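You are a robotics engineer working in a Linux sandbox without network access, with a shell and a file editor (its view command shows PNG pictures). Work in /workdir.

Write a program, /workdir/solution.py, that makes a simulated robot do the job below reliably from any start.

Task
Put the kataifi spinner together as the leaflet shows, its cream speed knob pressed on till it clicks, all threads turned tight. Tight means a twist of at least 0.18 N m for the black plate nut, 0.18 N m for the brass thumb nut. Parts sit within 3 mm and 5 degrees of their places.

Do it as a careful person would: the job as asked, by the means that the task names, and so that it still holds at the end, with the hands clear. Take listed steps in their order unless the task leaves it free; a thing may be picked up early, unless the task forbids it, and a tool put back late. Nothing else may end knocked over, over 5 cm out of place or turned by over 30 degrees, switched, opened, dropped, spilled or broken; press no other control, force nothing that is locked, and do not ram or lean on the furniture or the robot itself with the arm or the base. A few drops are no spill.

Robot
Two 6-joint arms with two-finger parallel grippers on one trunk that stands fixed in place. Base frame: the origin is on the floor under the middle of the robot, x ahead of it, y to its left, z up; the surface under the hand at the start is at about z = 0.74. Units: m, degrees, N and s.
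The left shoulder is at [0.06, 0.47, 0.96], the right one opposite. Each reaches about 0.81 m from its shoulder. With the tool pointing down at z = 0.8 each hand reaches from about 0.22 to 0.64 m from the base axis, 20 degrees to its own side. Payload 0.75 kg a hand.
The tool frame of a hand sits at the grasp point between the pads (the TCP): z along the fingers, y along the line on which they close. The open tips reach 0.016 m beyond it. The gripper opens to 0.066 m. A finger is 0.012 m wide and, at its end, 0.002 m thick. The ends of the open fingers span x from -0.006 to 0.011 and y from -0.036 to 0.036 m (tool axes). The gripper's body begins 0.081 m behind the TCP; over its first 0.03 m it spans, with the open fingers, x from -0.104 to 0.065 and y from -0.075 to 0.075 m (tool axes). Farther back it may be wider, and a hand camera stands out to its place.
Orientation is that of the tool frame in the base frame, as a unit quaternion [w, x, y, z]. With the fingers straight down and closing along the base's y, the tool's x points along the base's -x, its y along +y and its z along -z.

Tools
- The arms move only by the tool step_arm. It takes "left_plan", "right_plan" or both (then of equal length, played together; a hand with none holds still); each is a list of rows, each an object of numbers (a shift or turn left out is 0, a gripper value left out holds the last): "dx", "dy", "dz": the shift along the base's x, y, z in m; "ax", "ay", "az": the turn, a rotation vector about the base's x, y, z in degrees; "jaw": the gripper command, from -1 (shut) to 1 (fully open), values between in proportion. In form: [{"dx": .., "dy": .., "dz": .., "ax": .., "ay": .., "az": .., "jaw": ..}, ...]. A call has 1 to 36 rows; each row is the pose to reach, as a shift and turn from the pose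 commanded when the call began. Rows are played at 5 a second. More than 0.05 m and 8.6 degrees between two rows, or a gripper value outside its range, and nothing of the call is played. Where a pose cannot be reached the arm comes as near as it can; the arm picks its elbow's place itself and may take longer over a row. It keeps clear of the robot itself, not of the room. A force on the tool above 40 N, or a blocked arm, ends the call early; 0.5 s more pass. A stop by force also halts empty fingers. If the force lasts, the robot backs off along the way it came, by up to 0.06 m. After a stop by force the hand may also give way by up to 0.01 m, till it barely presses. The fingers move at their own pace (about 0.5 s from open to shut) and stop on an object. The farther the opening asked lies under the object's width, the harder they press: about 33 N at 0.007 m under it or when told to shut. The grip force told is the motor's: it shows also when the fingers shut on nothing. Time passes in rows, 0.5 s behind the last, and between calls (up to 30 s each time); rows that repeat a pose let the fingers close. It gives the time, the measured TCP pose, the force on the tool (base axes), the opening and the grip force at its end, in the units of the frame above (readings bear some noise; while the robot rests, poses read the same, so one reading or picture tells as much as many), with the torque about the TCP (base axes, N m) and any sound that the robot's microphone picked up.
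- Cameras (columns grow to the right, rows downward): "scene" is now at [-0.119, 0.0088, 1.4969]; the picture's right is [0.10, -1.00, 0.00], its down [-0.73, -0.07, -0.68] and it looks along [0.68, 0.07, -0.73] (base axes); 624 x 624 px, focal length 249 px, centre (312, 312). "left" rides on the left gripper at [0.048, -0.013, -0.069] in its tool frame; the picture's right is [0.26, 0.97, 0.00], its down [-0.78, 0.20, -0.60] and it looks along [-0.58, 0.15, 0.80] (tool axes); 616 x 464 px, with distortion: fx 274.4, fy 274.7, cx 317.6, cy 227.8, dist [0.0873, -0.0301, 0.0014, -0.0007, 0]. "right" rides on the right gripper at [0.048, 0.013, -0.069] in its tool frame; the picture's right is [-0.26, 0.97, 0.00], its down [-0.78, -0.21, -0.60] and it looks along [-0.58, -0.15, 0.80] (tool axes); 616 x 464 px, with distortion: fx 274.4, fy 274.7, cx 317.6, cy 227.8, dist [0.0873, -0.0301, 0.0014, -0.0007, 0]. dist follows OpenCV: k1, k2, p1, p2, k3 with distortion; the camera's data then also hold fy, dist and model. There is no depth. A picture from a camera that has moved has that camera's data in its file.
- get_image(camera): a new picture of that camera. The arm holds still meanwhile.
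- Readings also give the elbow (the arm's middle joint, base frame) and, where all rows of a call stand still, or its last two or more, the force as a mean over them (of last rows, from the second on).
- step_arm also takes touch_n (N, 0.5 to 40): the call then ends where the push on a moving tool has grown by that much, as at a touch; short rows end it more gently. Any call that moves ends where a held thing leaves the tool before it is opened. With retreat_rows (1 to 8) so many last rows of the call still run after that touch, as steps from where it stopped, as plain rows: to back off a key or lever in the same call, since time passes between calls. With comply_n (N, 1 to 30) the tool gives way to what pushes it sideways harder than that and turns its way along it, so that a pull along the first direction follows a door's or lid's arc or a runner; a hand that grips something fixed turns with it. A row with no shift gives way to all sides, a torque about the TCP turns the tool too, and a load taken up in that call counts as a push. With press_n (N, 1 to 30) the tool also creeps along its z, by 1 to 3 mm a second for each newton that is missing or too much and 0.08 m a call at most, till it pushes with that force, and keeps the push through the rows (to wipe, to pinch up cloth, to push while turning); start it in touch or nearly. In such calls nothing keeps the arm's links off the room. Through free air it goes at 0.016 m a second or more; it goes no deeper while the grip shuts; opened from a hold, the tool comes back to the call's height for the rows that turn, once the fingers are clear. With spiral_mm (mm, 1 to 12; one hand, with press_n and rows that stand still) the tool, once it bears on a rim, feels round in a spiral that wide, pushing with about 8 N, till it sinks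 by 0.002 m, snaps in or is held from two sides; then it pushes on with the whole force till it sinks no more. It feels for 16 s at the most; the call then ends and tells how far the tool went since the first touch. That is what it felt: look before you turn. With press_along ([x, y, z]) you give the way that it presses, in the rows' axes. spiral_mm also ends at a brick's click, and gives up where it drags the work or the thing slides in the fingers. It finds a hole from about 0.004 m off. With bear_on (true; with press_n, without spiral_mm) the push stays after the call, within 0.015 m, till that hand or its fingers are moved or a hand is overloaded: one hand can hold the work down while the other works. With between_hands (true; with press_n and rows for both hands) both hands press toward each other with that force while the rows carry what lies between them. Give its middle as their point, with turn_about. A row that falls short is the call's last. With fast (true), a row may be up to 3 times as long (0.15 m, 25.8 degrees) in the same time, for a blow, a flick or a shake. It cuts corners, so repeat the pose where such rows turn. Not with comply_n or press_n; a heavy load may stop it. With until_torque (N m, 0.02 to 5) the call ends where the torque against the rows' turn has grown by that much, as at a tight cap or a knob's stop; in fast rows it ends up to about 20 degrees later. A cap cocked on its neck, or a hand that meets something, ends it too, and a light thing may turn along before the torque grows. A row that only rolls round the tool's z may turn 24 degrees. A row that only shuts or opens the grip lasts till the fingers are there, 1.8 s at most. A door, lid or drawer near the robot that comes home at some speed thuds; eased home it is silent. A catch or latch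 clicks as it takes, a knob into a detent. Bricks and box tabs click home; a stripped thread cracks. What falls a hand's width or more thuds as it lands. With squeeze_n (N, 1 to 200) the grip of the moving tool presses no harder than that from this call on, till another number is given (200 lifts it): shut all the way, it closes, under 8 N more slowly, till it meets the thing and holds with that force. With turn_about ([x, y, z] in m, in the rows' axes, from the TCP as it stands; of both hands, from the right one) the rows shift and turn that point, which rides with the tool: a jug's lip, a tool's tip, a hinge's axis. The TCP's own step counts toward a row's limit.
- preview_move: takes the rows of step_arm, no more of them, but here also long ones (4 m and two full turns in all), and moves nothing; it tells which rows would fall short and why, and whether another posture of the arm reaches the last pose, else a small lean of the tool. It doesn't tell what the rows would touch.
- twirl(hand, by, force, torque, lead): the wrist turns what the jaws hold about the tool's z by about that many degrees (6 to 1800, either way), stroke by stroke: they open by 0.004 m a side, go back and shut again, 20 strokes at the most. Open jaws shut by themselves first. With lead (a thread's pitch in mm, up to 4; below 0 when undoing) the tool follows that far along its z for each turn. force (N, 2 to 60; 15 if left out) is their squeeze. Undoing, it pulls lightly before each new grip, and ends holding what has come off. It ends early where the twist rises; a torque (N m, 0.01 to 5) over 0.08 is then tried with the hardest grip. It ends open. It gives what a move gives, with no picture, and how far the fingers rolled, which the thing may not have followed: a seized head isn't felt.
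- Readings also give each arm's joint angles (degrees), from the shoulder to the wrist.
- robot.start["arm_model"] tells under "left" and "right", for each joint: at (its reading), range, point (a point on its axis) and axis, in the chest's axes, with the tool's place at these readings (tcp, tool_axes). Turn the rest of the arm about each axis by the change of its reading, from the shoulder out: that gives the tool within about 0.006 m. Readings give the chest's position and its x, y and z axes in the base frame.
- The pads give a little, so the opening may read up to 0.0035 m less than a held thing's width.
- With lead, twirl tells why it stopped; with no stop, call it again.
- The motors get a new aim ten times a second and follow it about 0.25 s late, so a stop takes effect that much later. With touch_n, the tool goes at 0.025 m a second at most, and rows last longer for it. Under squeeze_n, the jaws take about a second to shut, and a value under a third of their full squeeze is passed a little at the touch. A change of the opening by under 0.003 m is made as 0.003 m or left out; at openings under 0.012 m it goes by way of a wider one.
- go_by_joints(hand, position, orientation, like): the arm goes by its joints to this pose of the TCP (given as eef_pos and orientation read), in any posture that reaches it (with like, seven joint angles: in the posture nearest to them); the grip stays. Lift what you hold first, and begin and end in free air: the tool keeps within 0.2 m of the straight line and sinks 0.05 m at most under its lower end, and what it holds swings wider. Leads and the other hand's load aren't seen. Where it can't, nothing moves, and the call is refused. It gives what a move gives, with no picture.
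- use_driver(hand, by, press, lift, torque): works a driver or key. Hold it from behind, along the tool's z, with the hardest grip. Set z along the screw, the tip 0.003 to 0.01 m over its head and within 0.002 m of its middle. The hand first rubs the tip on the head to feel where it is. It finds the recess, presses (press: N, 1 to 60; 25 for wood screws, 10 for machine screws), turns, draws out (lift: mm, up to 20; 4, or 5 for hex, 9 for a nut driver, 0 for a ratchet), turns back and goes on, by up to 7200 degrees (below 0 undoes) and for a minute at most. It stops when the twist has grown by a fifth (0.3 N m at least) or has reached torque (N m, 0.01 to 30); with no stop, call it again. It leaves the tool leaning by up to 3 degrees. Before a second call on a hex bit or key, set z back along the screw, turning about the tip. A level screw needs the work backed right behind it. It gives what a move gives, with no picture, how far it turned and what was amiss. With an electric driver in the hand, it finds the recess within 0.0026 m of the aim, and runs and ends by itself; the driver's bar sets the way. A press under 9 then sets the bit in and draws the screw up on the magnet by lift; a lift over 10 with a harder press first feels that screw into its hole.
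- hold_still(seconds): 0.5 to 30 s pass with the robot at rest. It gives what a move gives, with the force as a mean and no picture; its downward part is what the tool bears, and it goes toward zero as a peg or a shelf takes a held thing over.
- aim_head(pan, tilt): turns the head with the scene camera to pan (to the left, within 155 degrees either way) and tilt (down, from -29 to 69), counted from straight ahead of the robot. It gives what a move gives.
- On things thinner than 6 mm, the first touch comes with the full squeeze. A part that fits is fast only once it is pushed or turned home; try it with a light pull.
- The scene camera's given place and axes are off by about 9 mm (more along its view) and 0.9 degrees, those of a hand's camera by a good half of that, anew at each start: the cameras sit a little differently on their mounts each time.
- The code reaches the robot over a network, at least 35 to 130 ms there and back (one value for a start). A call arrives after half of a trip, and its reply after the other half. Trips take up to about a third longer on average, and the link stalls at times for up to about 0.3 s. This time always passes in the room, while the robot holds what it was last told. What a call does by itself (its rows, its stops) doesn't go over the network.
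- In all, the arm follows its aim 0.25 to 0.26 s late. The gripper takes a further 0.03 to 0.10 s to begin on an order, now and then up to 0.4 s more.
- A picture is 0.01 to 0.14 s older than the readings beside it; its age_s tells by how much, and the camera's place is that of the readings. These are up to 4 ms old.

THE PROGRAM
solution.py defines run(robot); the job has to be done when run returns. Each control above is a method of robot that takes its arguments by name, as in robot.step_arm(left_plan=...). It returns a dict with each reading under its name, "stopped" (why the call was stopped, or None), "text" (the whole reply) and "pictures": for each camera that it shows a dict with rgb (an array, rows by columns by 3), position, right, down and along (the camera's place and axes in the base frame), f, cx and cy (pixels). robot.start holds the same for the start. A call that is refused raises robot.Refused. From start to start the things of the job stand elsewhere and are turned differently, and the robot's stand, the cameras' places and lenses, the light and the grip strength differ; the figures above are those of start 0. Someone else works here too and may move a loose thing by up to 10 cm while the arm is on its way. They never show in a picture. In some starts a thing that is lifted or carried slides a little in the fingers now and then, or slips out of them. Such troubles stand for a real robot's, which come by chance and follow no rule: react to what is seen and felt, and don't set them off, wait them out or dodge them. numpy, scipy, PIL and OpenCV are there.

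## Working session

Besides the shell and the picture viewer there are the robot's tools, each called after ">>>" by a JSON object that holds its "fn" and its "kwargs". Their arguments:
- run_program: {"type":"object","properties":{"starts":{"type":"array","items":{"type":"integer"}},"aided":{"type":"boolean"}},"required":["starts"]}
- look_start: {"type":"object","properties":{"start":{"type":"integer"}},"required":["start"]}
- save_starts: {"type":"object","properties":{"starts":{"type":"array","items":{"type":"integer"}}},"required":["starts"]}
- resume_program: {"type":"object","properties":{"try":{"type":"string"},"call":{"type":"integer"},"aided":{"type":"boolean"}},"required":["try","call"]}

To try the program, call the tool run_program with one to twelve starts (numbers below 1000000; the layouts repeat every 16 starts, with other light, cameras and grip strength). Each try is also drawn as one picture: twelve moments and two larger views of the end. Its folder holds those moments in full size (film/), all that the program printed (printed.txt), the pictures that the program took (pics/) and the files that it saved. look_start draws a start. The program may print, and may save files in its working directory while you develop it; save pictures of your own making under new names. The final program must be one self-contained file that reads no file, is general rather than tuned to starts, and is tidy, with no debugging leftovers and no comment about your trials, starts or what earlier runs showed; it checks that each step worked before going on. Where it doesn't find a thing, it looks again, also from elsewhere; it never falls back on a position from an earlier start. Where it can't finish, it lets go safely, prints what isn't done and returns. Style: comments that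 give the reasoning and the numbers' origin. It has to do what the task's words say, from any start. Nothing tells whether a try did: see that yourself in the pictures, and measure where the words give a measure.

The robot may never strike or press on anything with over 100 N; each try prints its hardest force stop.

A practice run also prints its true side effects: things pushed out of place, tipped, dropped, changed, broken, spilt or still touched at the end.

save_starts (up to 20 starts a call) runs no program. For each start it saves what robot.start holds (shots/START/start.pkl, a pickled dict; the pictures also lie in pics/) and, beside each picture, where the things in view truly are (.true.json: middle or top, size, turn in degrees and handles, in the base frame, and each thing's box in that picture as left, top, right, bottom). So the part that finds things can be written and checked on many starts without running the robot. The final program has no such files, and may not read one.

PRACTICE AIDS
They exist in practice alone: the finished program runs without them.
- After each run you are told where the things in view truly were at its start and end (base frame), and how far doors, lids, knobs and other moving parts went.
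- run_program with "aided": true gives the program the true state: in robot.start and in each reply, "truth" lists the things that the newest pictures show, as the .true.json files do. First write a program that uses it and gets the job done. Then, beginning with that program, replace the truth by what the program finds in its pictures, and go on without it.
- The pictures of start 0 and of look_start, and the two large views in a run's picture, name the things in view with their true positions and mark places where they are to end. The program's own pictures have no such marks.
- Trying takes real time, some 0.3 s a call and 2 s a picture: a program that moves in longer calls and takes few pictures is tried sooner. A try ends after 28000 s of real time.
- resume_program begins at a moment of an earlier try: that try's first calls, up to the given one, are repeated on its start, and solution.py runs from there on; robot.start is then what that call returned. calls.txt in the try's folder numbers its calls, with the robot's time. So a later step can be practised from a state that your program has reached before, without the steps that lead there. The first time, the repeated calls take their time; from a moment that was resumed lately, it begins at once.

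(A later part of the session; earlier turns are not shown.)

```bash
cd /workdir; cat src/g_room.py src/h_job.py
```

```text
# ----------------------------------------------------------------------------
# Keeping clear of things: the robot does not do that by itself.
# ----------------------------------------------------------------------------

DOWN = np.diag([-1.0, 1.0, -1.0])  # the tool pointing down, its camera toward the robot


def lean_tool(azimuth, lean):
    """The tool leaning toward azimuth, the pads' line level, the camera on the low side."""
    return turn((azimuth + 180) * Z) @ turn(-lean * Y) @ DOWN


@functools.lru_cache(64)
def gripper_skin(hand, opening):
    """Points on the fingers and on the rest of the hand, in the tool's frame."""
    fingers = []
    for side in (-1, 1):
        blade, knuckle = finger_corners(opening, side)
        a, b = np.meshgrid(np.linspace(0, 1, 4), np.linspace(0, 1, 12) ** 1.3)
        for k in (0, 1):
            tip = blade[k] + a.reshape(-1, 1) * (blade[k + 2] - blade[k])
            root = blade[k + 4] + a.reshape(-1, 1) * (blade[k + 6] - blade[k + 4])
            fingers.append(tip + b.reshape(-1, 1) * (root - tip))
        fingers.append(knuckle)
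    # The rail, the camera, the bracket opposite it and the motor, measured in the other hand's pictures.
    camera = drawn_mount(hand)[:3, 3] / MM
    body = Shape().block([-20, -76, -96], [20, 76, -74]).block(camera + [-22, -13, -21], camera + [17, 13, 1])
    body.block([-112, -22, -135], [-35, 22, -92]).drum(42, -235, -85)
    return np.concatenate(fingers), body.skin


def robot_shape():
    """The robot's deck and the arms' feet, with 10 mm to spare, as the robot wants."""
    s = Shape()
    s.skin = np.array([[x, y, z] for x in (-0.3, 0.186) for y in (-0.8, 0.8) for z in (0.6, 0.845)])
    s.solids.append(hull(s.skin))
    for hand in SIDE:
        s.drum(105, 830, 1020, shoulder(hand)[:2] / MM)
    return s


def leaflet_shape():
    """All the room behind the base's middle in which the leaflet may lean."""
    s = Shape()
    s.skin = np.array([[x, y, z] for x, z in ((157, 60), (245, 310), (400, 310), (400, 60)) for y in (-300, 300)]) * MM
    s.solids.append(hull(s.skin))
    return s


ROBOT, LEAFLET = robot_shape(), leaflet_shape()


class Obstacles:
    """The table and some convex solids, each with the box that bounds it."""

    def __init__(self, things):
        self.groups = []
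        for shape, T in things:
            skin = apply(T, shape.skin)
            self.groups.append((skin.min(0), skin.max(0), placed(shape.solids, T)))

    @property
    def solids(self):
        return [solid for _, _, solids in self.groups for solid in solids]

    def clearance(self, poses, points, enough=0.03, table=True):
        """For each pose, how far the points that it carries stay from everything."""
        poses = np.reshape(poses, (-1, 4, 4))
        P = (points @ poses[:, :3, :3].transpose(0, 2, 1) + poses[:, None, :3, 3]).reshape(-1, 3)
        gap = np.minimum(P[:, 2] - TABLE, enough) if table else np.full(len(P), enough)
        least, most = P.min(0) - enough, P.max(0) + enough
        for low, high, solids in self.groups:
            if (low < most).all() and (high > least).all():
                near = np.flatnonzero(((P > low - enough) & (P < high + enough)).all(1))
                for N, d in solids if len(near) else ():
                    gap[near] = np.minimum(gap[near], (P[near] @ N.T - d).max(1))
        return gap.reshape(len(poses), -1).min(1)


def within_limits(q, margin=0):
    return ((q > JOINT_LOW + margin) & (q < JOINT_HIGH - margin)).all(-1)


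def plan_route(arm, goal, obstacles, points):
    """Joint waypoints to goal: straight, or over the things by raising the shoulder."""
    start = arm.joints
    ends = obstacles.clearance([arm.forward(start), arm.forward(goal)], points)
    routes = [[goal]]
    for rise in (5, 10, 18, 28, 42):
        up, over = start - [0, rise, 0, 0, 0, 0], goal - [0, rise, 0, 0, 0, 0]
        high = min(up[1], over[1])
        routes += [[up, goal], [over, goal], [up, over, goal]]
        if rise > 15:
            routes.append([np.r_[up[0], high, up[2:]], np.r_[over[0], high, over[2:]], goal])
        if rise > 5:  # drawn in toward the robot, for a long part to turn clear of the leaflet
            tuck = np.array([0, -12, 16, 0, 0, 0])
            routes.append([up, up + tuck, over + tuck, over, goal])
    best = (-np.inf, None)
    for route in routes:
        if min(q[1] for q in route) < JOINT_LOW[1] - 15:
            continue
        steps = [start]
        for q in route:
            n = int(max(np.abs(q - steps[-1]) / [1.5, 1.5, 2.5, 5, 5, 7])) + 1
            steps += list(np.linspace(steps[-1], q, n + 1)[1:])
        poses = np.array([arm.forward(q) for q in steps])
        # Rows cut corners by a centimetre, so 2 cm are kept, but near the ends only what these have.
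        from_ends = norm(poses[:, None, :3, 3] - poses[[0, -1], :3, 3])
        needed = np.minimum((ends - 0.002 + 0.25 * from_ends).min(1), 0.02)
        spare = (obstacles.clearance(poses, points) - needed).min()
        if spare >= 0:
            return route
        best = max(best, (spare, route), key=lambda pair: pair[0])
    if best[0] > -0.008:
        return best[1]
    raise Trouble("found no clear way")


def vantages(eye, target, distances, tilts):
    """Reachable joints from which target shows in the half of the picture that the fingers leave free."""
    toward = shoulder(eye.arm.hand) - target
    azimuth = np.degrees(np.arctan2(toward[1], toward[0]))
    cameras = np.array([pose(target) @ spin((azimuth + a) * Z) @ spin(tilt * Y) @ pose(distance * Z)
                        for distance in distances for tilt in tilts
                        for a in (range(-150, 181, 30) if tilt else [0])])
    rolls = np.array([spin(roll * Z) @ spin(180 * X) @ spin(-17 * X) for roll in range(0, 360, 20)])
    tools = (cameras[:, None] @ rolls).reshape(-1, 4, 4) @ inv(eye.mount)
    q = eye.arm.inverse(tools)
    good = within_limits(q, 4)
    return q[good], tools[good]



# ----------------------------------------------------------------------------
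# Choosing a grip. The middle of the table is beyond a hand that points straight
# down, so the hand leans, and must be able to lean alike at both ends of a move.
# ----------------------------------------------------------------------------

# For each kind, in mm: its width between the pads, and the height at which their middle
# takes it, so that the tips stay 2 mm or more above whatever it stands on. Then the turn
# (degrees) after which it is the same again; for round parts, the step in which turns are tried.
HOLDS = {
    "hub": (44, 10.5, 90),
    "plate": (32.6, 16.5, 90),
    "plate nut": (29.6, 11, 10),
    "sleeve": (22, 46, 10),
    "bar": (40, 10.5, 180),
    "nozzle": (14, 41, 10),
    "hopper": (52, 45, 180),
    "thumb nut": (26.6, 13.5, 10),
    "lid": (14, 20.5, 180),
    "knob": (31.4, 12.5, 10),
    "rack": (48, 28, 360),
}
LEANS = range(-65, 71, 5)


@functools.lru_cache
def grips(kind):
    """The tool's possible poses in a part's frame, and what each costs."""
    _, height, period = HOLDS[kind]
    leans, best, depth = LEANS, 10, 7
    if kind == "nozzle":  # taken lying and put upright, so that the lean is shared between both ends
        leans, best, depth = [k * lean for k in (-1, 1) for lean in range(40, 131, 5)], 60, 3.7
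    # The pads' middle lies 2.8 mm beside the TCP, and their tips 16 mm beyond it.
    pads = pose(np.array([-2.8, 0, depth - 16]) * MM)
    azimuths = {90: range(0, 90, 10), 360: (0, 180)}.get(period, [0])
    poses = [pose(height * MM * Z, lean_tool(azimuth, lean)) @ pads for lean in leans for azimuth in azimuths]
    costs = [((abs(lean) - best) / 30) ** 2 + (lean < 0) for lean in leans for _ in azimuths]
    return np.array(poses), np.array(costs)


def strain(q):
    """What a posture costs: near a straight elbow or wrist, small moves come out coarse."""
    cost = 3 * ramp(q[..., 2], 55, 30) ** 2 + 2 * ramp(q[..., 4], 35, 15) ** 2
    cost += 2 * ramp(np.minimum(q - JOINT_LOW, JOINT_HIGH - q)[..., [0, 1, 3, 5]].min(-1), 25, 0) ** 2
    return np.where(within_limits(q), cost, np.inf)


class Berth:
    """A place of a part, with its poses that are all alike there. The part comes straight
    down from rise above it, and at entry it meets the peg or the hole that guides it."""

    def __init__(self, kind, T, entry, rise=0, seat=None):
        self.kind, self.pose, self.entry, self.seat = kind, T, entry, seat
        self.rise = rise or entry + 0.016 + (0 if entry else 0.014)
        turns = np.arange(0, 360, HOLDS[kind][2])
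        self.costs = np.zeros(len(turns))
        if abs(T[2, 2]) < 0.7:  # beside a wall, a lying part can be taken from a little to one side
            turns = np.add.outer([0, 180], [0, -9, 9, -18, 18]).ravel()
            self.costs = np.tile([0, 0.5, 0.5, 1.5, 1.5], 2)
        self.poses = np.array([T @ spin(a * Z) for a in turns])
        # An upright nozzle is let go of, and taken, with its head a little above its seat.
        least = 4 * MM if kind == "nozzle" and entry else 0
        self.moves = np.array([pose(h * Z) for h in np.linspace(least, self.rise, 2 + int(self.rise / 0.02))])


class Reach:
    """What it costs a hand to be at some berths with each grip. Reach is reckoned at
    once; clearance, which takes longer, only for those that look best."""

    def __init__(self, hand, berths, poses, obstacles, plays, early=0):
        self.hand, self.obstacles, self.plays, self.early = hand, obstacles, plays, early
        self.berths = [berth for berth in berths for _ in berth.poses]
        self.places = np.concatenate([berth.poses for berth in berths])
        self.tools = self.places[:, None] @ poses
        self.cost = np.concatenate([strain(hand.arm.inverse(
            berth.moves[:, None, None] @ berth.poses[:, None] @ poses)).max(0) + berth.costs[:, None] for berth in berths])
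        self.cost[self.tools[..., 2, 2] > 0.01] = np.inf
        self.opening = np.zeros(self.cost.shape)

    def check(self, i, k):
        """Adds the cost of tight room, and finds how far the jaws can open there."""
        berth, best = self.berths[i], (np.inf, FULL_OPENING)
        tools = raised(berth.moves @ self.tools[i, k], self.early)
        for extra, play in enumerate(self.plays):
            opening = min((HOLDS[berth.kind][0] + play) * MM, FULL_OPENING)
            fingers, body = gripper_skin(self.hand.name, opening)
            room = self.obstacles.clearance(tools, body, 0.015).min()
            if room < 4 * MM:
                break
            gap = self.obstacles.clearance(tools, fingers, 0.005, table=False).min()
            # A fingertip may come to rest on the table, for the arm gives way.
            if gap > 1 * MM and apply(tools[0], fingers)[:, 2].min() > TABLE - 1 * MM:
                best = min(best, (3 * ramp(room, 0.015, 0.004) ** 2 + 2 * ramp(gap, 0.005, 0.001) + extra, opening))
        self.cost[i, k] += best[0]
        self.opening[i, k] = best[1]


def cheapest(reaches, costs, limit=np.inf):
    """The least total cost of one grip at all the reaches, the grip, and the place at each."""
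    while True:
        total = costs + sum(reach.cost.min(0) for reach in reaches)
        k = total.argmin()
        if not total[k] < limit:
            return np.inf, None, None
        places = [reach.cost[:, k].argmin() for reach in reaches]
        unchecked = [(reach, i) for reach, i in zip(reaches, places) if not reach.opening[i, k]]
        if not unchecked:
            return total[k], k, places
        unchecked[0][0].check(unchecked[0][1], k)


# ----------------------------------------------------------------------------
# The hands at the bench: getting about, and keeping track of what lies where.
# ----------------------------------------------------------------------------

PARKED = np.array([15, -25, 115, 0, 85, 0])  # the left arm's joints; the right one's mirror them
MIRROR = np.array([-1, 1, 1, -1, 1, -1])
EFFORT = np.array([1.5, 1.5, 1, 0.6, 0.7, 0.6])  # weighs the joints by how long their moves take
SHARP = 4  # the sharpness at which a nozzle is found surely: as from 0.5 m straight above


class Hand:
    def __init__(self, link, name):
        self.name, self.arm = name, Arm(link, name)
        self.eye = Eye(self.arm)
        self.parked = PARKED * (MIRROR if name == "right" else 1)
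        self.held = self.in_hand = None

    def skin(self):
        points = np.concatenate(gripper_skin(self.name, round(self.arm.opening, 3)))
        return np.r_[points, apply(self.in_hand, self.held.shape.skin)] if self.held else points


class Bench:
    def __init__(self, robot):
        self.link = Link(robot)
        self.hands = [Hand(self.link, name) for name in SIDE]
        self.rng = np.random.default_rng(0)
        self.base = None
        self.parts = []  # all that is known and not in a hand, the base and the rack too
        self.surveyed = False

    def obstacles(self, without=None):
        place = pose(self.base.pose[:3, 3])
        things = [(ROBOT, np.eye(4)), (LEAFLET, place)]
        if not self.surveyed:
            things.append((Shape().block([-300, -800, 0], [300, 800, 160]), place))
        return Obstacles(things + [(part.shape, part.pose) for part in self.parts if part is not without])

    def hiding(self, part):
        return [solid for other in self.parts if other is not part for solid in other.solids]

    def loose(self, kind):
        return [part for part in self.parts if part.kind == kind and not part.fitted]

    def travel(self, hand, goal):
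        """Takes a hand through free air to these joints, the other hand out of its way."""
        for other in self.hands:
            if other is not hand and np.abs(other.arm.joints - other.parked)[:3].max() > 5:
                self.go(other, other.parked)
        self.go(hand, goal)

    def go(self, hand, goal):
        route = plan_route(hand.arm, goal, self.obstacles(), hand.skin())
        stopped = hand.arm.follow(route, 0.6 if hand.held else 1) or hand.arm.step(goal, learn=False)["stopped"]
        if stopped:
            raise Trouble(stopped)

    def look_from(self, hand, q, tools, costs):
        """A picture from the cheapest of these vantages that is clear; None if none is."""
        obstacles, points = self.obstacles(), hand.skin()
        for k in np.argsort(costs)[:200]:
            if obstacles.clearance(tools[k], points)[0] > 0.02:
                self.travel(hand, q[k])
                return hand.eye.look()
        return None

    def calibrate(self):
        """Finds the base, and by it the cameras' and the arms' errors; returns the views."""
        pictures = self.link.robot.start["pictures"]
        scene = View(pictures["scene"])
        # The base stands crosswise, somewhere between the two arms.
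        guess = inv(scene.camera) @ flat(0.5, 0, TABLE, -90)
        seen = scene.camera @ cover_teal(scene, guess, spread_of([100, 50, 1], [0.1, 0.1, 8]), self.rng)
        self.base = Part("base", flat(*seen[:2, 3], TABLE, yaw_of(seen)))
        self.parts = [self.base]
        first = [hand.eye.look(pictures[hand.name]) for hand in self.hands]
        for hand, view in zip(self.hands, first):
            hand.arm.set_opening(0.04)
            if not hand.eye.find_mount([view, hand.eye.look()]):
                raise Trouble(f"the {hand.name} camera does not show its fingers")
            hand.arm.set_opening(FULL_OPENING)
        self.calibration = Calibration([hand.eye for hand in self.hands])
        self.calibration.add_thing(self.base)
        views = []
        for hand in self.hands:
            taken, found = [], 0
            while found < 6 and len(taken) < 10:
                q, tools = vantages(hand.eye, self.base.pose[:3, 3] + 0.05 * Z, (0.26, 0.33), (0, 15, 30, 45))
                costs = 0.35 * norm((q - (hand.arm.joints if taken else hand.parked)) * EFFORT)
                if taken:  # postures unlike the earlier ones tell the joints' errors apart
                    costs -= np.min([norm((q - t) * [2, 1.5, 1, 0.6, 1, 0.5]) for t in taken], 0)
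                views.append(self.look_from(hand, q, tools, costs))
                taken.append(hand.arm.joints)
                found += self.calibration.add_base_view(views[-1], self.rng)
            if found < 3:
                raise Trouble("the base is not to be found")
            hand.eye.wood = wood_in(views[-len(taken):])
        self.calibration.refine(views, (8, 4), [BASE_BOX])
        self.calibration.refine(views, (3, 2))
        return views

    def scan(self, views, low, high, sharp=SHARP):
        """Adds pictures to views until they show this part of the table sharply."""
        cells = np.stack(np.meshgrid(*(np.arange(a, b, 0.02) for a, b in zip(low, high)), [TABLE + 0.01]), -1)
        cells, solids = cells.reshape(-1, 3), self.hiding(None)
        cells = cells[~crosses(cells.mean(0) + 50 * Z, cells + 0.02 * Z, solids)]

        def missed(view, cells):
            return cells[(sharpness(view, cells) < sharp) | crosses(view.camera[:3, 3], cells, solids)]

        for view in views:
            cells = missed(view, cells)
        for hand in sorted(self.hands, key=lambda h: norm(h.arm.tool[:2, 3] - (low + high) / 2)):
            hand.arm.set_opening(FULL_OPENING)
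            pattern = hand.eye.look()
            for _ in range(7):
                near = cells[SIDE[hand.name] * cells[:, 1] > -0.06]
                if len(near) < 4:
                    break
                height = min(0.32, 0.7 / np.sqrt(sharp))
                targets = near[self.rng.permutation(len(near))[:8]]
                q, tools = map(np.concatenate, zip(*(vantages(hand.eye, t, [height], (0, 20)) for t in targets)))
                gains = np.array([(sharpness(pattern, near, tool @ hand.eye.mount) > 1.1 * sharp).sum() for tool in tools])
                if gains.max(initial=0) < 4:
                    break
                view = self.look_from(hand, q, tools, 0.001 * norm((q - hand.arm.joints) * EFFORT) - gains / gains.max())
                if view is None:
                    break
                views.append(view)
                cells = missed(view, cells)

    def table(self):
        """The corners of the table's part that the arms reach."""
        middle = self.base.pose[:2, 3]
        return middle - [0.28, 0.58], middle + [0.2, 0.58]

    def find(self, views, low, high):
        """Adds to the known parts those that are missing and show in these views."""
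        for kind in RESTS:
            if kind == "thumb nut":
                self.find_racked(views)
            missing = COUNTS.get(kind, 1) - sum(part.kind == kind for part in self.parts)
            if missing:
                self.parts += find_parts(kind, missing, views, self.parts, low - 0.06, high + 0.06)

    def find_racked(self, views):
        for rack in self.loose("rack"):
            for x in RACK_HOLES:
                part = Part("nozzle", rack.pose @ pose(np.array([x, 0, RACK_TOP - NOZZLE_NECK]) * MM))
                if colour_at(views, "brass", part.top - 3 * MM * Z, 6 * MM) > 0.4:
                    if not any(overlap(part, other) for other in self.loose("nozzle")):
                        self.parts.append(part)

    def survey(self):
        views = self.calibrate()
        self.scan(views, *self.table())
        self.find(views, *self.table())
        # The larger parts pin the calibration down at the sides of the table, too.
        for part in self.parts:
            if part.kind in ("rack", "plate", "bar", "hopper", "lid", "hub", "sleeve"):
                part.pose = flat(*part.pose[:2, 3], TABLE, yaw_of(part.pose))
                self.calibration.add_thing(part)
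        self.calibration.refine(views, (6, 4, 3, 2, 2))
        # The base is the same both ways round but for the knob's shaft, in its steel washer.
        teal = [colour_at(views, "teal", apply(self.base.pose, np.array([k * SHAFT[0], k * SHAFT[1], 53]) * MM), 6 * MM)
                for k in (1, -1)]
        if teal[0] > teal[1]:
            self.base.pose = self.base.pose @ spin(180 * Z)
        self.note_clutter(views)
        self.surveyed = True

    def note_clutter(self, views):
        """Maps how far each cell of the table is from its edges and from things that are not the job's."""
        low, high = self.table()
        xs, ys = (np.arange(a, b, 0.01) for a, b in zip(low, high))
        wood, seen = plan_view(views, "wood", xs, ys, TABLE)
        self.cells = np.stack(np.meshgrid(xs, ys, [TABLE], indexing="ij"), -1)[:, :, 0]
        bare = wood * seen > 0.5
        for part in self.parts:  # seen aslant, a part hides the table out to half its height
            skin = apply(part.pose, part.shape.skin)
            nearest = norm(self.cells[:, :, None, :2] - skin[:, :2]).min(-1)
            bare |= nearest < 0.018 + 0.5 * np.ptp(skin[:, 2])
        bare[[0, 1, -1]], bare[:, [0, -1]] = False, False
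        self.room = 0.01 * cv2.distanceTransform(bare.astype(np.uint8), cv2.DIST_L2, 3)

    def clear_spots(self, part, yaws, margin):
        """Poses on the bare table at which a part keeps margin from all the others."""
        rest = RESTS[part.kind][0][2]
        cells = self.cells[::2, ::2].reshape(-1, 3)
        poses = np.array([flat(*cell, yaw) @ rest for cell in cells for yaw in yaws])
        skin = part.shape.skin[apply(rest, part.shape.skin)[:, 2] < 0.007]
        index = ((skin @ poses[:, :3, :3].transpose(0, 2, 1) + poses[:, None, :3, 3] - self.cells[0, 0]) / 0.01).round()
        i, j = (np.clip(index[..., k], 0, n - 1).astype(int) for k, n in enumerate(self.room.shape))
        poses = poses[self.room[i, j].min(1) > 0.025]
        if not len(poses):
            return poses
        return poses[self.obstacles(without=part).clearance(raised(poses, 5 * MM), skin, margin, table=False) >= margin]
```

```bash
cd /workdir; cat src/i_job.py src/j_job.py; cat dev/dbg.py dev/build.sh dev/resume.py; cat /tmp/common.py
```

```text
# ----------------------------------------------------------------------------
# Taking a part from one place to another
# ----------------------------------------------------------------------------

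PICK_PLAYS = (16, 8, 4)  # mm by which the jaws are wider than a part: as a rule, and in tight room
PLACE_PLAYS = (8, 5)
PADS = pose([0.0028, 0, 0.009])  # about where the pads bear on a part


class Mover(Bench):
    def on_base(self, x, y, z):
        return self.base.pose @ pose(np.array([x, y, z]) * MM)

    def resting(self, part):
        """The berth from which a part is taken: it has to rise off any peg, and above its neighbours."""
        if part.berth is not None:
            return Berth(part.kind, part.pose, part.berth.entry)
        if part.kind == "nozzle" and part.pose[2, 2] > 0.7:
            return Berth(part.kind, part.pose, NOZZLE_NECK * MM)
        return Berth(part.kind, part.pose, 0, 0.018 + min(np.ptp(apply(part.pose, part.shape.skin)[:, 2]), 0.03))

    def plan(self, hand, part, source, targets, limit=np.inf):
        """The cost of taking part from source to one of the targets, the grip's place and opening."""
        poses, costs = grips(part.kind)
        around = self.obstacles(without=part)
        with_part = self.obstacles(without=part)
        with_part.groups += Obstacles([(part.shape, source.pose)]).groups
        pick = Reach(hand, [source], poses, with_part, PICK_PLAYS)
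        if not pick.cost.min() < limit:
            return np.inf, None, None
        cost, k, places = cheapest([pick, Reach(hand, targets, poses, around, PLACE_PLAYS)], costs, limit)
        return (cost, None, None) if k is None else (cost, pick.tools[places[0], k], pick.opening[places[0], k])

    def inspect(self, hand, part):
        """Looks at a part from close above, and notes where exactly it lies."""
        size = np.ptp(part.shape.skin, axis=0).max()
        q, tools = vantages(hand.eye, part.middle, [0.14 + 0.35 * size, 0.18 + 0.35 * size], (0, 12, 24, 36))
        offset = (tools @ hand.eye.mount)[:, :3, 3] - part.middle
        costs = 300 * norm(offset) + 80 * norm(unit(offset)[:, :2]) + 0.15 * norm((q - hand.arm.joints) * EFFORT)
        view = self.look_from(hand, q, tools, costs + 5 * strain(q))
        if view is None:
            raise Trouble(f"cannot get a look at the {part.kind}")
        self.confirm(part, view, 5)
        if HOLDS[part.kind][2] == 90:
            part.pose = part.pose @ spin((square_turn(part, view) - yaw_of(part.pose)) * Z)
            self.confirm(part, view, 1)

    def confirm(self, part, view, shift):
        fit = fit_part(part, [view], self.hiding(part), shift, 3)
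        dbg("   confirm", view.index, fit and (round(fit.share, 2), fit.count, mmdeg(change(inv(part.pose) @ fit.pose))))
        if fit is None or fit.share < 0.35:
            self.parts.remove(part)
            raise Trouble(f"the {part.kind} is not where it was")
        part.pose = levelled(fit.pose, part.pose)

    def pick(self, hand, part, targets):
        arm = hand.arm
        arm.set_opening(FULL_OPENING)
        self.inspect(hand, part)
        source = self.resting(part)
        cost, tool, opening = self.plan(hand, part, source, targets)
        if tool is None:
            raise Trouble(f"no grip for the {part.kind}")
        grip = inv(part.pose) @ tool
        dbg("pick", part.kind, hand.name, round(cost, 1), "lean", round(angle(tool[:3, 2], -Z)), "cam low" if tool[2, 0] < 0 else "cam high", arm.inverse(tool).round())
        self.travel(hand, arm.inverse(raised(tool, source.rise)))
        self.confirm(part, hand.eye.look(), 2)
        arm.set_opening(opening)
        tool = part.pose @ grip
        arm.descend(tool, 2.5 * MM)
        arm.set_opening(0)
        width = HOLDS[part.kind][0] * MM
        dbg("   closed", arm.opening, arm.reading("grip_force"), mmdeg(change(inv(tool) @ arm.tool)))
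        if not -4 * MM < arm.opening - width < 1.5 * MM:
            arm.set_opening(opening)
            arm.slide(raised(tool, source.rise))
            raise Trouble(f"the {part.kind} did not come between the fingers")
        self.parts.remove(part)
        part.berth = None
        hand.held, hand.in_hand = part, inv(arm.tool) @ part.pose
        hand.in_hand[1, 3] -= apply(hand.in_hand, HOLDS[part.kind][1] * MM * Z)[1]  # the jaws centre it
        arm.slide(raised(arm.tool, source.rise), 0.35)
        self.see_in_hand(hand)

    def see_in_hand(self, hand):
        """Measures how the part sits. The pads fix all but a slide between them and a pivot about them."""
        view = hand.eye.look()
        part, held = hand.held, hand.in_hand
        carry = carry_over(inv(held) @ PADS)
        spread = carry @ spread_of([2, 0.3, 2], [0.5, 2, 0.5]) @ carry.T
        fit = Fit(held, spread, [(part.shape, view, hand.eye.mount, finger_solids(view.opening))], (12, 8, 5, 3, 2))
        dbg("   in hand", view.index, round(fit.share, 2), fit.count, mmdeg(np.linalg.solve(carry, change(inv(held) @ fit.pose))), note=(view.index, part.kind, held, fit.pose))
        if fit.share > 0.3:
            hand.in_hand = fit.pose
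        return view

    def carry(self, hand, targets):
        """Takes what the hand holds to above the best of the targets; returns the pose to put it in."""
        # A part that sits higher in the fingers than planned is let go that much sooner.
        for early in (0, 2 * MM, 4 * MM):
            reach = Reach(hand, targets, inv(hand.in_hand)[None], self.obstacles(), PLACE_PLAYS, early)
            cost, k, places = cheapest([reach], np.zeros(1))
            if k is not None:
                break
        else:
            raise Trouble(f"cannot take the {hand.held.kind} to its place")
        i = places[0]
        self.travel(hand, hand.arm.inverse(raised(reach.tools[i, 0], reach.berths[i].rise)))
        return reach.berths[i], reach.places[i], reach.opening[i, 0]

    def put(self, hand, targets):
        """Puts what the hand holds on the best of the targets, and lets go."""
        arm, part = hand.arm, hand.held
        berth, place, opening = self.carry(hand, targets)
        self.see_in_hand(hand)

        def goal(height):
            return raised(place, height) @ inv(hand.in_hand)

        def height():
            dbg("      at", mmdeg(change(inv(place) @ arm.tool @ hand.in_hand)), arm.reading("force"))
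            return (arm.tool - goal(0))[2, 3]

        arm.descend(goal(berth.entry + 2.5 * MM), 1.2 * MM if berth.entry else 3 * MM)
        height()
        dbg(snap="over " + part.kind)
        for _ in range(4):
            before = height()
            if before < 1.5 * MM:
                break
            arm.press(5, spiral_mm=3) if berth.entry else arm.press(2, 3)
            if before - height() < 1.5 * MM:
                break
        self.see_in_hand(hand)
        left = height()
        arm.set_opening(opening)
        part.pose, part.berth, hand.held = raised(place, left * (part.kind in NUTS + ("knob",))), berth, None
        self.parts.append(part)
        arm.slide(raised(arm.tool, max(berth.rise - (arm.tool - goal(0))[2, 3], 0.02)), 0.5)
        self.check_seat(hand, part)

    def check_seat(self, hand, part):
        view, place = hand.eye.look(), part.berth.pose @ spin(yaw_of(inv(part.berth.pose) @ part.pose) * Z)
        fit = Fit(part.pose, resting_spread(part, [1, 1, 4], 1), [(part.shape, view, view.camera, self.hiding(part))], (12, 8, 5, 3, 2))
        dbg("   put", view.index, round(fit.share, 2), fit.count, mmdeg(change(inv(place) @ fit.pose)), note=(view.index, part.kind, inv(view.tool) @ part.pose, inv(view.tool) @ fit.pose))


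# ----------------------------------------------------------------------------
# The job
# ----------------------------------------------------------------------------

# The leaflet's steps: the kind of part, its seats in the base's frame (mm), and the
# height at which it first meets what it goes on or into.
STEPS = [
    ("hub", [(0, 0, BASE_TOP)], SPINDLE_TOP),
    ("plate", [(0, 0, 64)], SPINDLE_TOP),
    ("plate nut", [(0, 0, 86)], SPINDLE_TOP),
    ("sleeve", [(x, 0, BASE_TOP) for x in POSTS], POST_TOP),
    ("bar", [(0, 0, 112)], POST_TOP),
    ("nozzle", [(x, 0, 122 - NOZZLE_NECK) for x in NOZZLE_HOLES], 122),
    ("hopper", [(0, 0, 122)], POST_TOP),
    ("thumb nut", [(x, 0, 136) for x in POSTS], POST_TOP),
    ("lid", [(0, 0, 172)], 178),
    ("knob", [(*SHAFT, 53)], SHAFT_TOP),
]
NUTS = ("plate nut", "thumb nut")
PITCH = 1.25 * MM  # M8
TIGHT = 0.3  # N m: the 0.18 asked, and room for the joints' friction in the reading
TURN_PLAY = 9  # mm by which the jaws open between strokes
EXTRA_MOVE = 5  # what a second move costs, in the units of strain
Move = collections.namedtuple("Move", "cost hand part targets", defaults=(None,) * 3)


class Job(Mover):
    def open_seats(self, kind, seats, entry):
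        taken = [part.berth.seat for part in self.parts if part.kind == kind and part.fitted]
        return [Berth(kind, self.on_base(*seat), (entry - seat[2]) * MM, seat=seat) for seat in seats if seat not in taken]

    def stands(self, part):
        """Places where a part can be set down to be taken anew, by the other hand if need be."""
        kind, racks = part.kind, [rack.pose for rack in self.loose("rack")]
        if kind == "plate":
            berths = [Berth(kind, self.on_base(x, 0, BASE_TOP), (POST_TOP - BASE_TOP) * MM) for x in POSTS]
        elif kind == "nozzle":
            berths = [Berth(kind, rack @ pose(np.array([x, 0, RACK_TOP - NOZZLE_NECK]) * MM), NOZZLE_NECK * MM)
                      for rack in racks for x in RACK_HOLES]
            spots = self.clear_spots(part, range(0, 360, 45), 0.045)
            for side in SIDE.values() if len(spots) else ():
                distances = norm(spots[:, :2, 3] - [0.4, 0.27 * side])
                berths += [Berth(kind, T, 0) for T in spots[np.argsort(distances)[:8]]]
        else:
            xs = (-50, -25, 0, 25, 50) if HOLDS[kind][2] == 180 else (-72, -36, 0, 36, 72)
            places = [rack @ pose(np.array([x, 0, RACK_TOP]) * MM) for rack in racks for x in xs]
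            deck = 70 if any(other.kind == "plate" and other.fitted for other in self.parts) else BASE_TOP
            if not any(other.kind == "bar" and other.fitted for other in self.parts):
                places += [self.on_base(x, y, deck) for x in (-45, 0, 45) for y in (-65, 65)]
            berths = [Berth(kind, T, 0) for T in places]
        others = self.obstacles(without=part)
        return [berth for berth in berths if others.clearance(
            raised(berth.pose, 6 * MM), part.shape.skin, table=False)[0] > (-5 * MM if berth.entry else 4 * MM)]

    def direct(self, parts, targets, limit=np.inf):
        """The cheapest single move of one of the parts to one of the targets."""
        best = Move(limit)
        for part in parts if targets else ():
            for hand in self.hands:
                cost = self.plan(hand, part, self.resting(part), targets, best.cost)[0]
                if cost < best.cost:
                    best = Move(cost, hand, part, targets)
        return best

    def relay(self, parts, seats, limit):
        """The cheapest move to a stand, counting the move from there to a seat."""
        best = Move(limit)
        for part in parts if limit > EXTRA_MOVE else ():
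            for stand in self.stands(part):
                rest = EXTRA_MOVE + min(self.plan(hand, part, stand, seats, best.cost - EXTRA_MOVE)[0] for hand in self.hands)
                move = self.direct([part], [stand], best.cost - rest) if rest < best.cost else Move(np.inf)
                if move.part:
                    best = move._replace(cost=move.cost + rest)
        return best

    def make_room(self, parts, seats, limit):
        """The cheapest move that takes a loose neighbour out of the way of one of the parts."""
        best = Move(limit)
        for other in [other for other in self.parts[1:] if not other.fitted] if limit > EXTRA_MOVE else ():
            body = Obstacles([(other.shape, other.pose)])
            near = [p for p in parts if p is not other and body.clearance(p.pose, p.shape.skin, 0.05, table=False)[0] < 0.045]
            if not near or any(p.middle[2] > other.top[2] - 0.012 and p.berth for p in near):
                continue
            index = self.parts.index(other)
            self.parts.remove(other)
            then = self.direct(near, seats, best.cost - EXTRA_MOVE)
            then = min(then, self.relay(near, seats, then.cost), key=lambda move: move.cost)
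            self.parts.insert(index, other)
            for margin in (0.06, 0.04, 0.025) if then.part else ():
                spots = self.clear_spots(other, yaw_of(other.pose) + np.arange(-90, 91, 30), margin)
                spots = spots[self.rng.permutation(len(spots))[:40]]
                move = self.direct([other], [Berth(other.kind, T, 0) for T in spots], 12)
                if move.part:
                    best = move._replace(cost=then.cost + EXTRA_MOVE)
                    break
        return best

    def choose(self, parts, seats):
        """The best next move toward getting one of the parts onto one of the seats."""
        best = Move(np.inf)
        for way in (self.direct, self.relay, self.make_room):
            move = way(parts, seats, best.cost)
            best = move if move.part else best
        dbg("choose", parts[0].kind, round(best.cost, 1), best.part and (best.hand.name, best.part.kind, "direct" if best.targets is seats else "aside"))
        if not best.part:
            raise Trouble(f"found no way to move the {parts[0].kind}")
        return best

    def widest_stroke(self, hand, nut):
        """The worth of a hand's best stroke about a nut's axis, and the tool's poses along it."""
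        poses, costs = (a[np.abs(np.array(LEANS) - 15) <= 35] for a in grips(nut.kind))
        tools = np.array([nut.berth.pose @ spin(-a * Z) for a in range(0, 360, 10)])[:, None] @ poses
        q = hand.arm.inverse(tools)
        good = (strain(q) < 3) & (strain(hand.arm.inverse(raised(tools, 0.025))) < np.inf)
        fingers, body = gripper_skin(hand.name, (HOLDS[nut.kind][0] + TURN_PLAY) * MM)
        around = self.obstacles(without=nut)
        if good.any():
            clear = raised(tools[good], 2 * MM)
            good[good] = (around.clearance(clear, body, 0.01) > 6 * MM) & (around.clearance(clear, fingers, 0.005) > 1.5 * MM)
        links = good & np.roll(good, -1, 0) & (np.abs(np.roll(q, -1, 0) - q).max(-1) < 22)
        best = (-np.inf, None)
        for k, cost in enumerate(costs):
            for first in np.flatnonzero(links[:, k] & ~np.roll(links[:, k], 1)):
                n = min(np.roll(links[:, k], -first).argmin(), 24)
                best = max(best, (n - 3 * cost, np.roll(tools[:, k], -first, 0)[:n + 1]), key=lambda pair: pair[0])
        return best

    def tighten(self, nut):
        """Turns a nut down, stroke by stroke, until two strokes running end at the twist asked."""
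        (_, tools), hand = max(((self.widest_stroke(hand, nut), hand) for hand in self.hands), key=lambda x: x[0][0])
        if tools is None or len(tools) < 4:
            raise Trouble(f"cannot get round the {nut.kind}")
        arm, width = hand.arm, HOLDS[nut.kind][0] * MM
        dbg("tighten", nut.kind, hand.name, len(tools) * 10 - 10, "lean", round(angle(tools[0][:3, 2], -Z)))
        height = (nut.pose - nut.berth.pose)[2, 3]
        arm.set_opening(width + TURN_PLAY * MM)
        self.travel(hand, arm.inverse(raised(tools[0], height + 0.018)))
        arm.descend(raised(tools[0], height + 1 * MM), 2 * MM)
        turned, stops = 0, 0
        while turned < 3000 + 360 * height / PITCH:
            path = arm.inverse(raised(tools, max(height - PITCH * turned / 360, 0) + 1 * MM))
            start = arm.tool
            arm.set_opening(0)
            if not -4 * MM < arm.opening - width < 1.5 * MM:
                raise Trouble(f"the {nut.kind} did not come between the fingers")
            # A light push helps the thread to catch within the first turn and a half.
            push = dict(press_n=3, press_along=[0, 0, -1]) if turned < 540 else {}
            stopped = arm.follow(path[1:], 0.5 if stops else 1, until_torque=TIGHT, **push)
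            arm.command = None if push else arm.command
            done = norm(path - arm.joints).argmin()
            dbg("      stroke", turned, done, mmdeg(change(inv(tools[0]) @ start))[:3], arm.opening, arm.reading("torque")[2], bool(stopped))
            arm.set_opening(width + TURN_PLAY * MM)
            if stopped and "torque" not in stopped:
                raise Trouble(stopped)
            turned, stops = turned + 10 * done, (1 + stops * (done <= 3)) * bool(stopped)
            if stops == 2:
                break
            back = arm.inverse(raised(tools[done::-1], max(height - PITCH * turned / 360, 0) + 4 * MM))
            arm.follow(back[1::2] if done > 2 else back, 2.4)
            arm.step(path[0], learn=False)
        arm.slide(raised(arm.tool, 0.025))
        self.check_seat(hand, nut)
        nut.fast = stops == 2

    def finish(self, part):
        if part.kind in NUTS:
            self.tighten(part)
        else:
            part.fast = True

    def do_step(self, kind, seats, entry):
        while True:
            unfinished = [part for part in self.parts if part.kind == kind and part.fitted and not part.fast]
            targets = self.open_seats(kind, seats, entry)
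            if unfinished:
                self.finish(unfinished[0])
            elif targets:
                move = self.choose(self.loose(kind), targets)
                self.pick(move.hand, move.part, move.targets)
                self.put(move.hand, move.targets)
            else:
                return
            dbg(snap="after " + kind)

    def assemble(self):
        for step in STEPS:
            self.do_step(*step)


def run(robot):
    job = Job(robot)
    if not job.surveyed:
        job.survey()
    job.assemble()


# ---- dev only: logging and snapshots
import pickle as _pk, time as _tm, base64 as _b64, zlib as _zl, traceback as _tb
LOG = {'calls': [], 'views': [], 'notes': [], 'snaps': []}
_call, _look, _run = Link.call, Eye.look, run
CALL0 = globals().get('CALL0', 0)
np.set_printoptions(suppress=True, linewidth=170, precision=2)
def mmdeg(x): return (np.asarray(x) * [1000, 1000, 1000, 57.3, 57.3, 57.3]).round(1)
def dbg(*a, note=None, snap=None):
    if snap: globals()['snap'](snap)
    if note is not None: LOG['notes'].append(note)
    if a: print(*a)
def ncall(): return CALL0 + len(LOG['calls'])
def _c(self, name, **kw):
    try: r = _call(self, name, **kw)
    except Trouble as e:
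        LOG['calls'].append((name, kw, {'text': str(e)})); print('   >> REFUSED', ncall(), str(e)[:200]); raise
    LOG['calls'].append((name, kw, {k: v for k, v in r.items() if k != 'pictures'}))
    ex = [l for l in r['text'].split('\n') if l and not l.startswith(('left_', 'right_', 'chest', 'head', 'clock', 'left joints', 'right joints', 'taken', 'stops so far'))]
    if ex and name != 'get_image': print('   >>', ncall(), r.get('clock'), name, ' | '.join(ex)[:260])
    return r
def _l(self, picture=None):
    p = picture or self.arm.link.call('get_image', camera=self.arm.hand)['pictures'][self.arm.hand]
    v = _look(self, p); v.index = len(LOG['views'])
    LOG['views'].append(dict(hand=self.arm.hand, read=v.read, opening=v.opening, camera=v.camera, tool=v.tool, call=len(LOG['calls']),
        meta={k: x for k, x in p.items() if k != 'rgb'}, png=cv2.imencode('.jpg', np.asarray(p['rgb']), [cv2.IMWRITE_JPEG_QUALITY, 98, cv2.IMWRITE_JPEG_SAMPLING_FACTOR, cv2.IMWRITE_JPEG_SAMPLING_FACTOR_444])[1].tobytes()))
    return v
Link.call, Eye.look = _c, _l
def _plain(o, skip): return {k: v for k, v in vars(o).items() if k not in skip}
def state_of(job):
    P = lambda p: p and dict(_plain(p, ('shape', 'berth')), berth=p.berth and vars(p.berth))
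    return _pk.loads(_pk.dumps(dict(parts=[P(p) for p in job.parts], job={k: v for k, v in vars(job).items() if isinstance(v, (bool, int, float, dict, set, np.ndarray))},
        hands=[dict(arm=_plain(h.arm, ('link',)), eye=_plain(h.eye, ('arm',)), held=P(h.held), hand=_plain(h, ('arm', 'eye', 'held'))) for h in job.hands])))
def restore(job, s):
    def P(d):
        if d is None: return None
        p = Part(d['kind'], d['pose']); vars(p).update(d); vars(p).pop('fitted', 0)
        if p.berth: b = Berth.__new__(Berth); vars(b).update(p.berth); p.berth = b
        elif d.get('fitted'): p.berth = Berth(p.kind, p.pose, .04, seat=tuple(int(round(x)) for x in (inv(s['parts'][0]['pose']) @ p.pose)[:3, 3] / MM))
        return p
    job.parts = [P(d) for d in s['parts']]; job.base = job.parts[0]; vars(job).update(s['job'])
    for h, d in zip(job.hands, s['hands']):
        vars(h.arm).update(d['arm']); vars(h.eye).update(d['eye']); vars(h).update(d['hand']); h.held = P(d['held'])
def snap(label):
    job = LOG['job']; LOG['snaps'].append((ncall(), label, state_of(job)))
    print(f'== {label} call {ncall()} t {job.link.readings["clock"]} view {len(LOG["views"])}')
_init = Job.__init__
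def _i(self, robot):
    _init(self, robot); LOG['job'] = self
    if 'SNAP' in globals(): restore(self, _pk.loads(_zl.decompress(_b64.b64decode(SNAP))))
Job.__init__ = _i
def run(robot):
    try: (dev_run if 'dev_run' in globals() else _run)(robot)
    except Exception: print(_tb.format_exc()[-900:])
    finally:
        snap('end'); job = LOG.pop('job'); LOG['base'] = job.base and job.base.pose; LOG['truth0'] = robot.start.get('truth'); LOG['call0'] = CALL0
        LOG['arms'] = {h.name: (h.arm.offsets, h.arm.root, h.eye.mount) for h in job.hands}; LOG['woods'] = {h.name: h.eye.wood for h in job.hands}
        _pk.dump(LOG, open('log.pkl', 'wb')); print('cpu', round(_tm.process_time()), 'pictures', len(LOG['views']))
#!/bin/bash
# usage: dev/build.sh [extra files]  -> solution.py
cd /workdir; cat src/[a-z]_*.py "$@" > solution.py
"""usage: resume.py RUN CALL [extra files]: builds solution.py with the snapshot taken at that call"""
import sys,pickle,zlib,base64,glob
run,call=sys.argv[1],int(sys.argv[2])
L=pickle.load(open(f'/workdir/runs/{run}/log.pkl','rb'))
c,label,s=[x for x in L['snaps'] if x[0]==call][0]
src=''.join(open(f).read() for f in sorted(glob.glob('/workdir/src/[a-z]_*.py')))
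src+=f"\nCALL0 = {c}\nSNAP = {base64.b64encode(zlib.compress(pickle.dumps(s)))!r}\n"+''.join(open(f).read() for f in ['/workdir/dev/dbg.py']+sys.argv[3:])
open('/workdir/solution.py','w').write(src); print('resume',run,c,label)
def tr(job, name):
    return [(o['centre'], o['yaw'], o.get('tilt')) for o in job.link.readings.get('truth', []) if name in o['name']]
def local(job, hand, view):
    base = job.base
    hiding = job.hiding(base) + (placed(hand.held.shape.solids, view.tool @ hand.in_hand) if hand.held else [])
    fit = Fit(base.pose, resting_spread(base, 1.0, 0.2), [(base.shape, view, view.camera, hiding)], (5, 3, 2))
    print('   local base', view.index, round(fit.share, 2), fit.count, mmdeg(change(inv(base.pose) @ fit.pose)))
    return fit.pose
def show(hand, place, tag):
    a = hand.arm; T = a.tool @ hand.in_hand
    print('    ', tag, mmdeg(change(inv(place) @ T)), 'F', a.reading('force'), 'T', a.reading('torque'))
def nearest(job, hand, T, period):
    P = hand.arm.tool @ hand.in_hand
    return T @ spin(period * round(yaw_of(inv(T) @ P) / period) * Z)
def spiral(hand, press, mm, rows=2):
    r = hand.arm.link.call('step_arm', **{hand.name + '_plan': [{}] * rows}, press_n=press, spiral_mm=mm, press_along=[0, 0, -1]); hand.arm.command = None
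def letgo(job, hand, place, opening, rise):
    part = hand.held; hand.arm.set_opening(opening)
    part.pose, part.fitted, hand.held = place, True, None; job.parts.append(part)
    hand.arm.slide(raised(hand.arm.tool, rise))
def arc(arm, axis, tool, degrees):
    n = int(abs(degrees) / 7) + 1
    return arm.inverse(np.array([axis @ spin(degrees * k / n * Z) @ inv(axis) @ tool for k in range(1, n + 1)]))
def trn(job, hand, name):
    hand.eye.look()
    return [(o['centre'], o['yaw'], o.get('tilt'), o['foot_top_z'][0]) for o in job.link.readings.get('truth', []) if name in o['name']]
```

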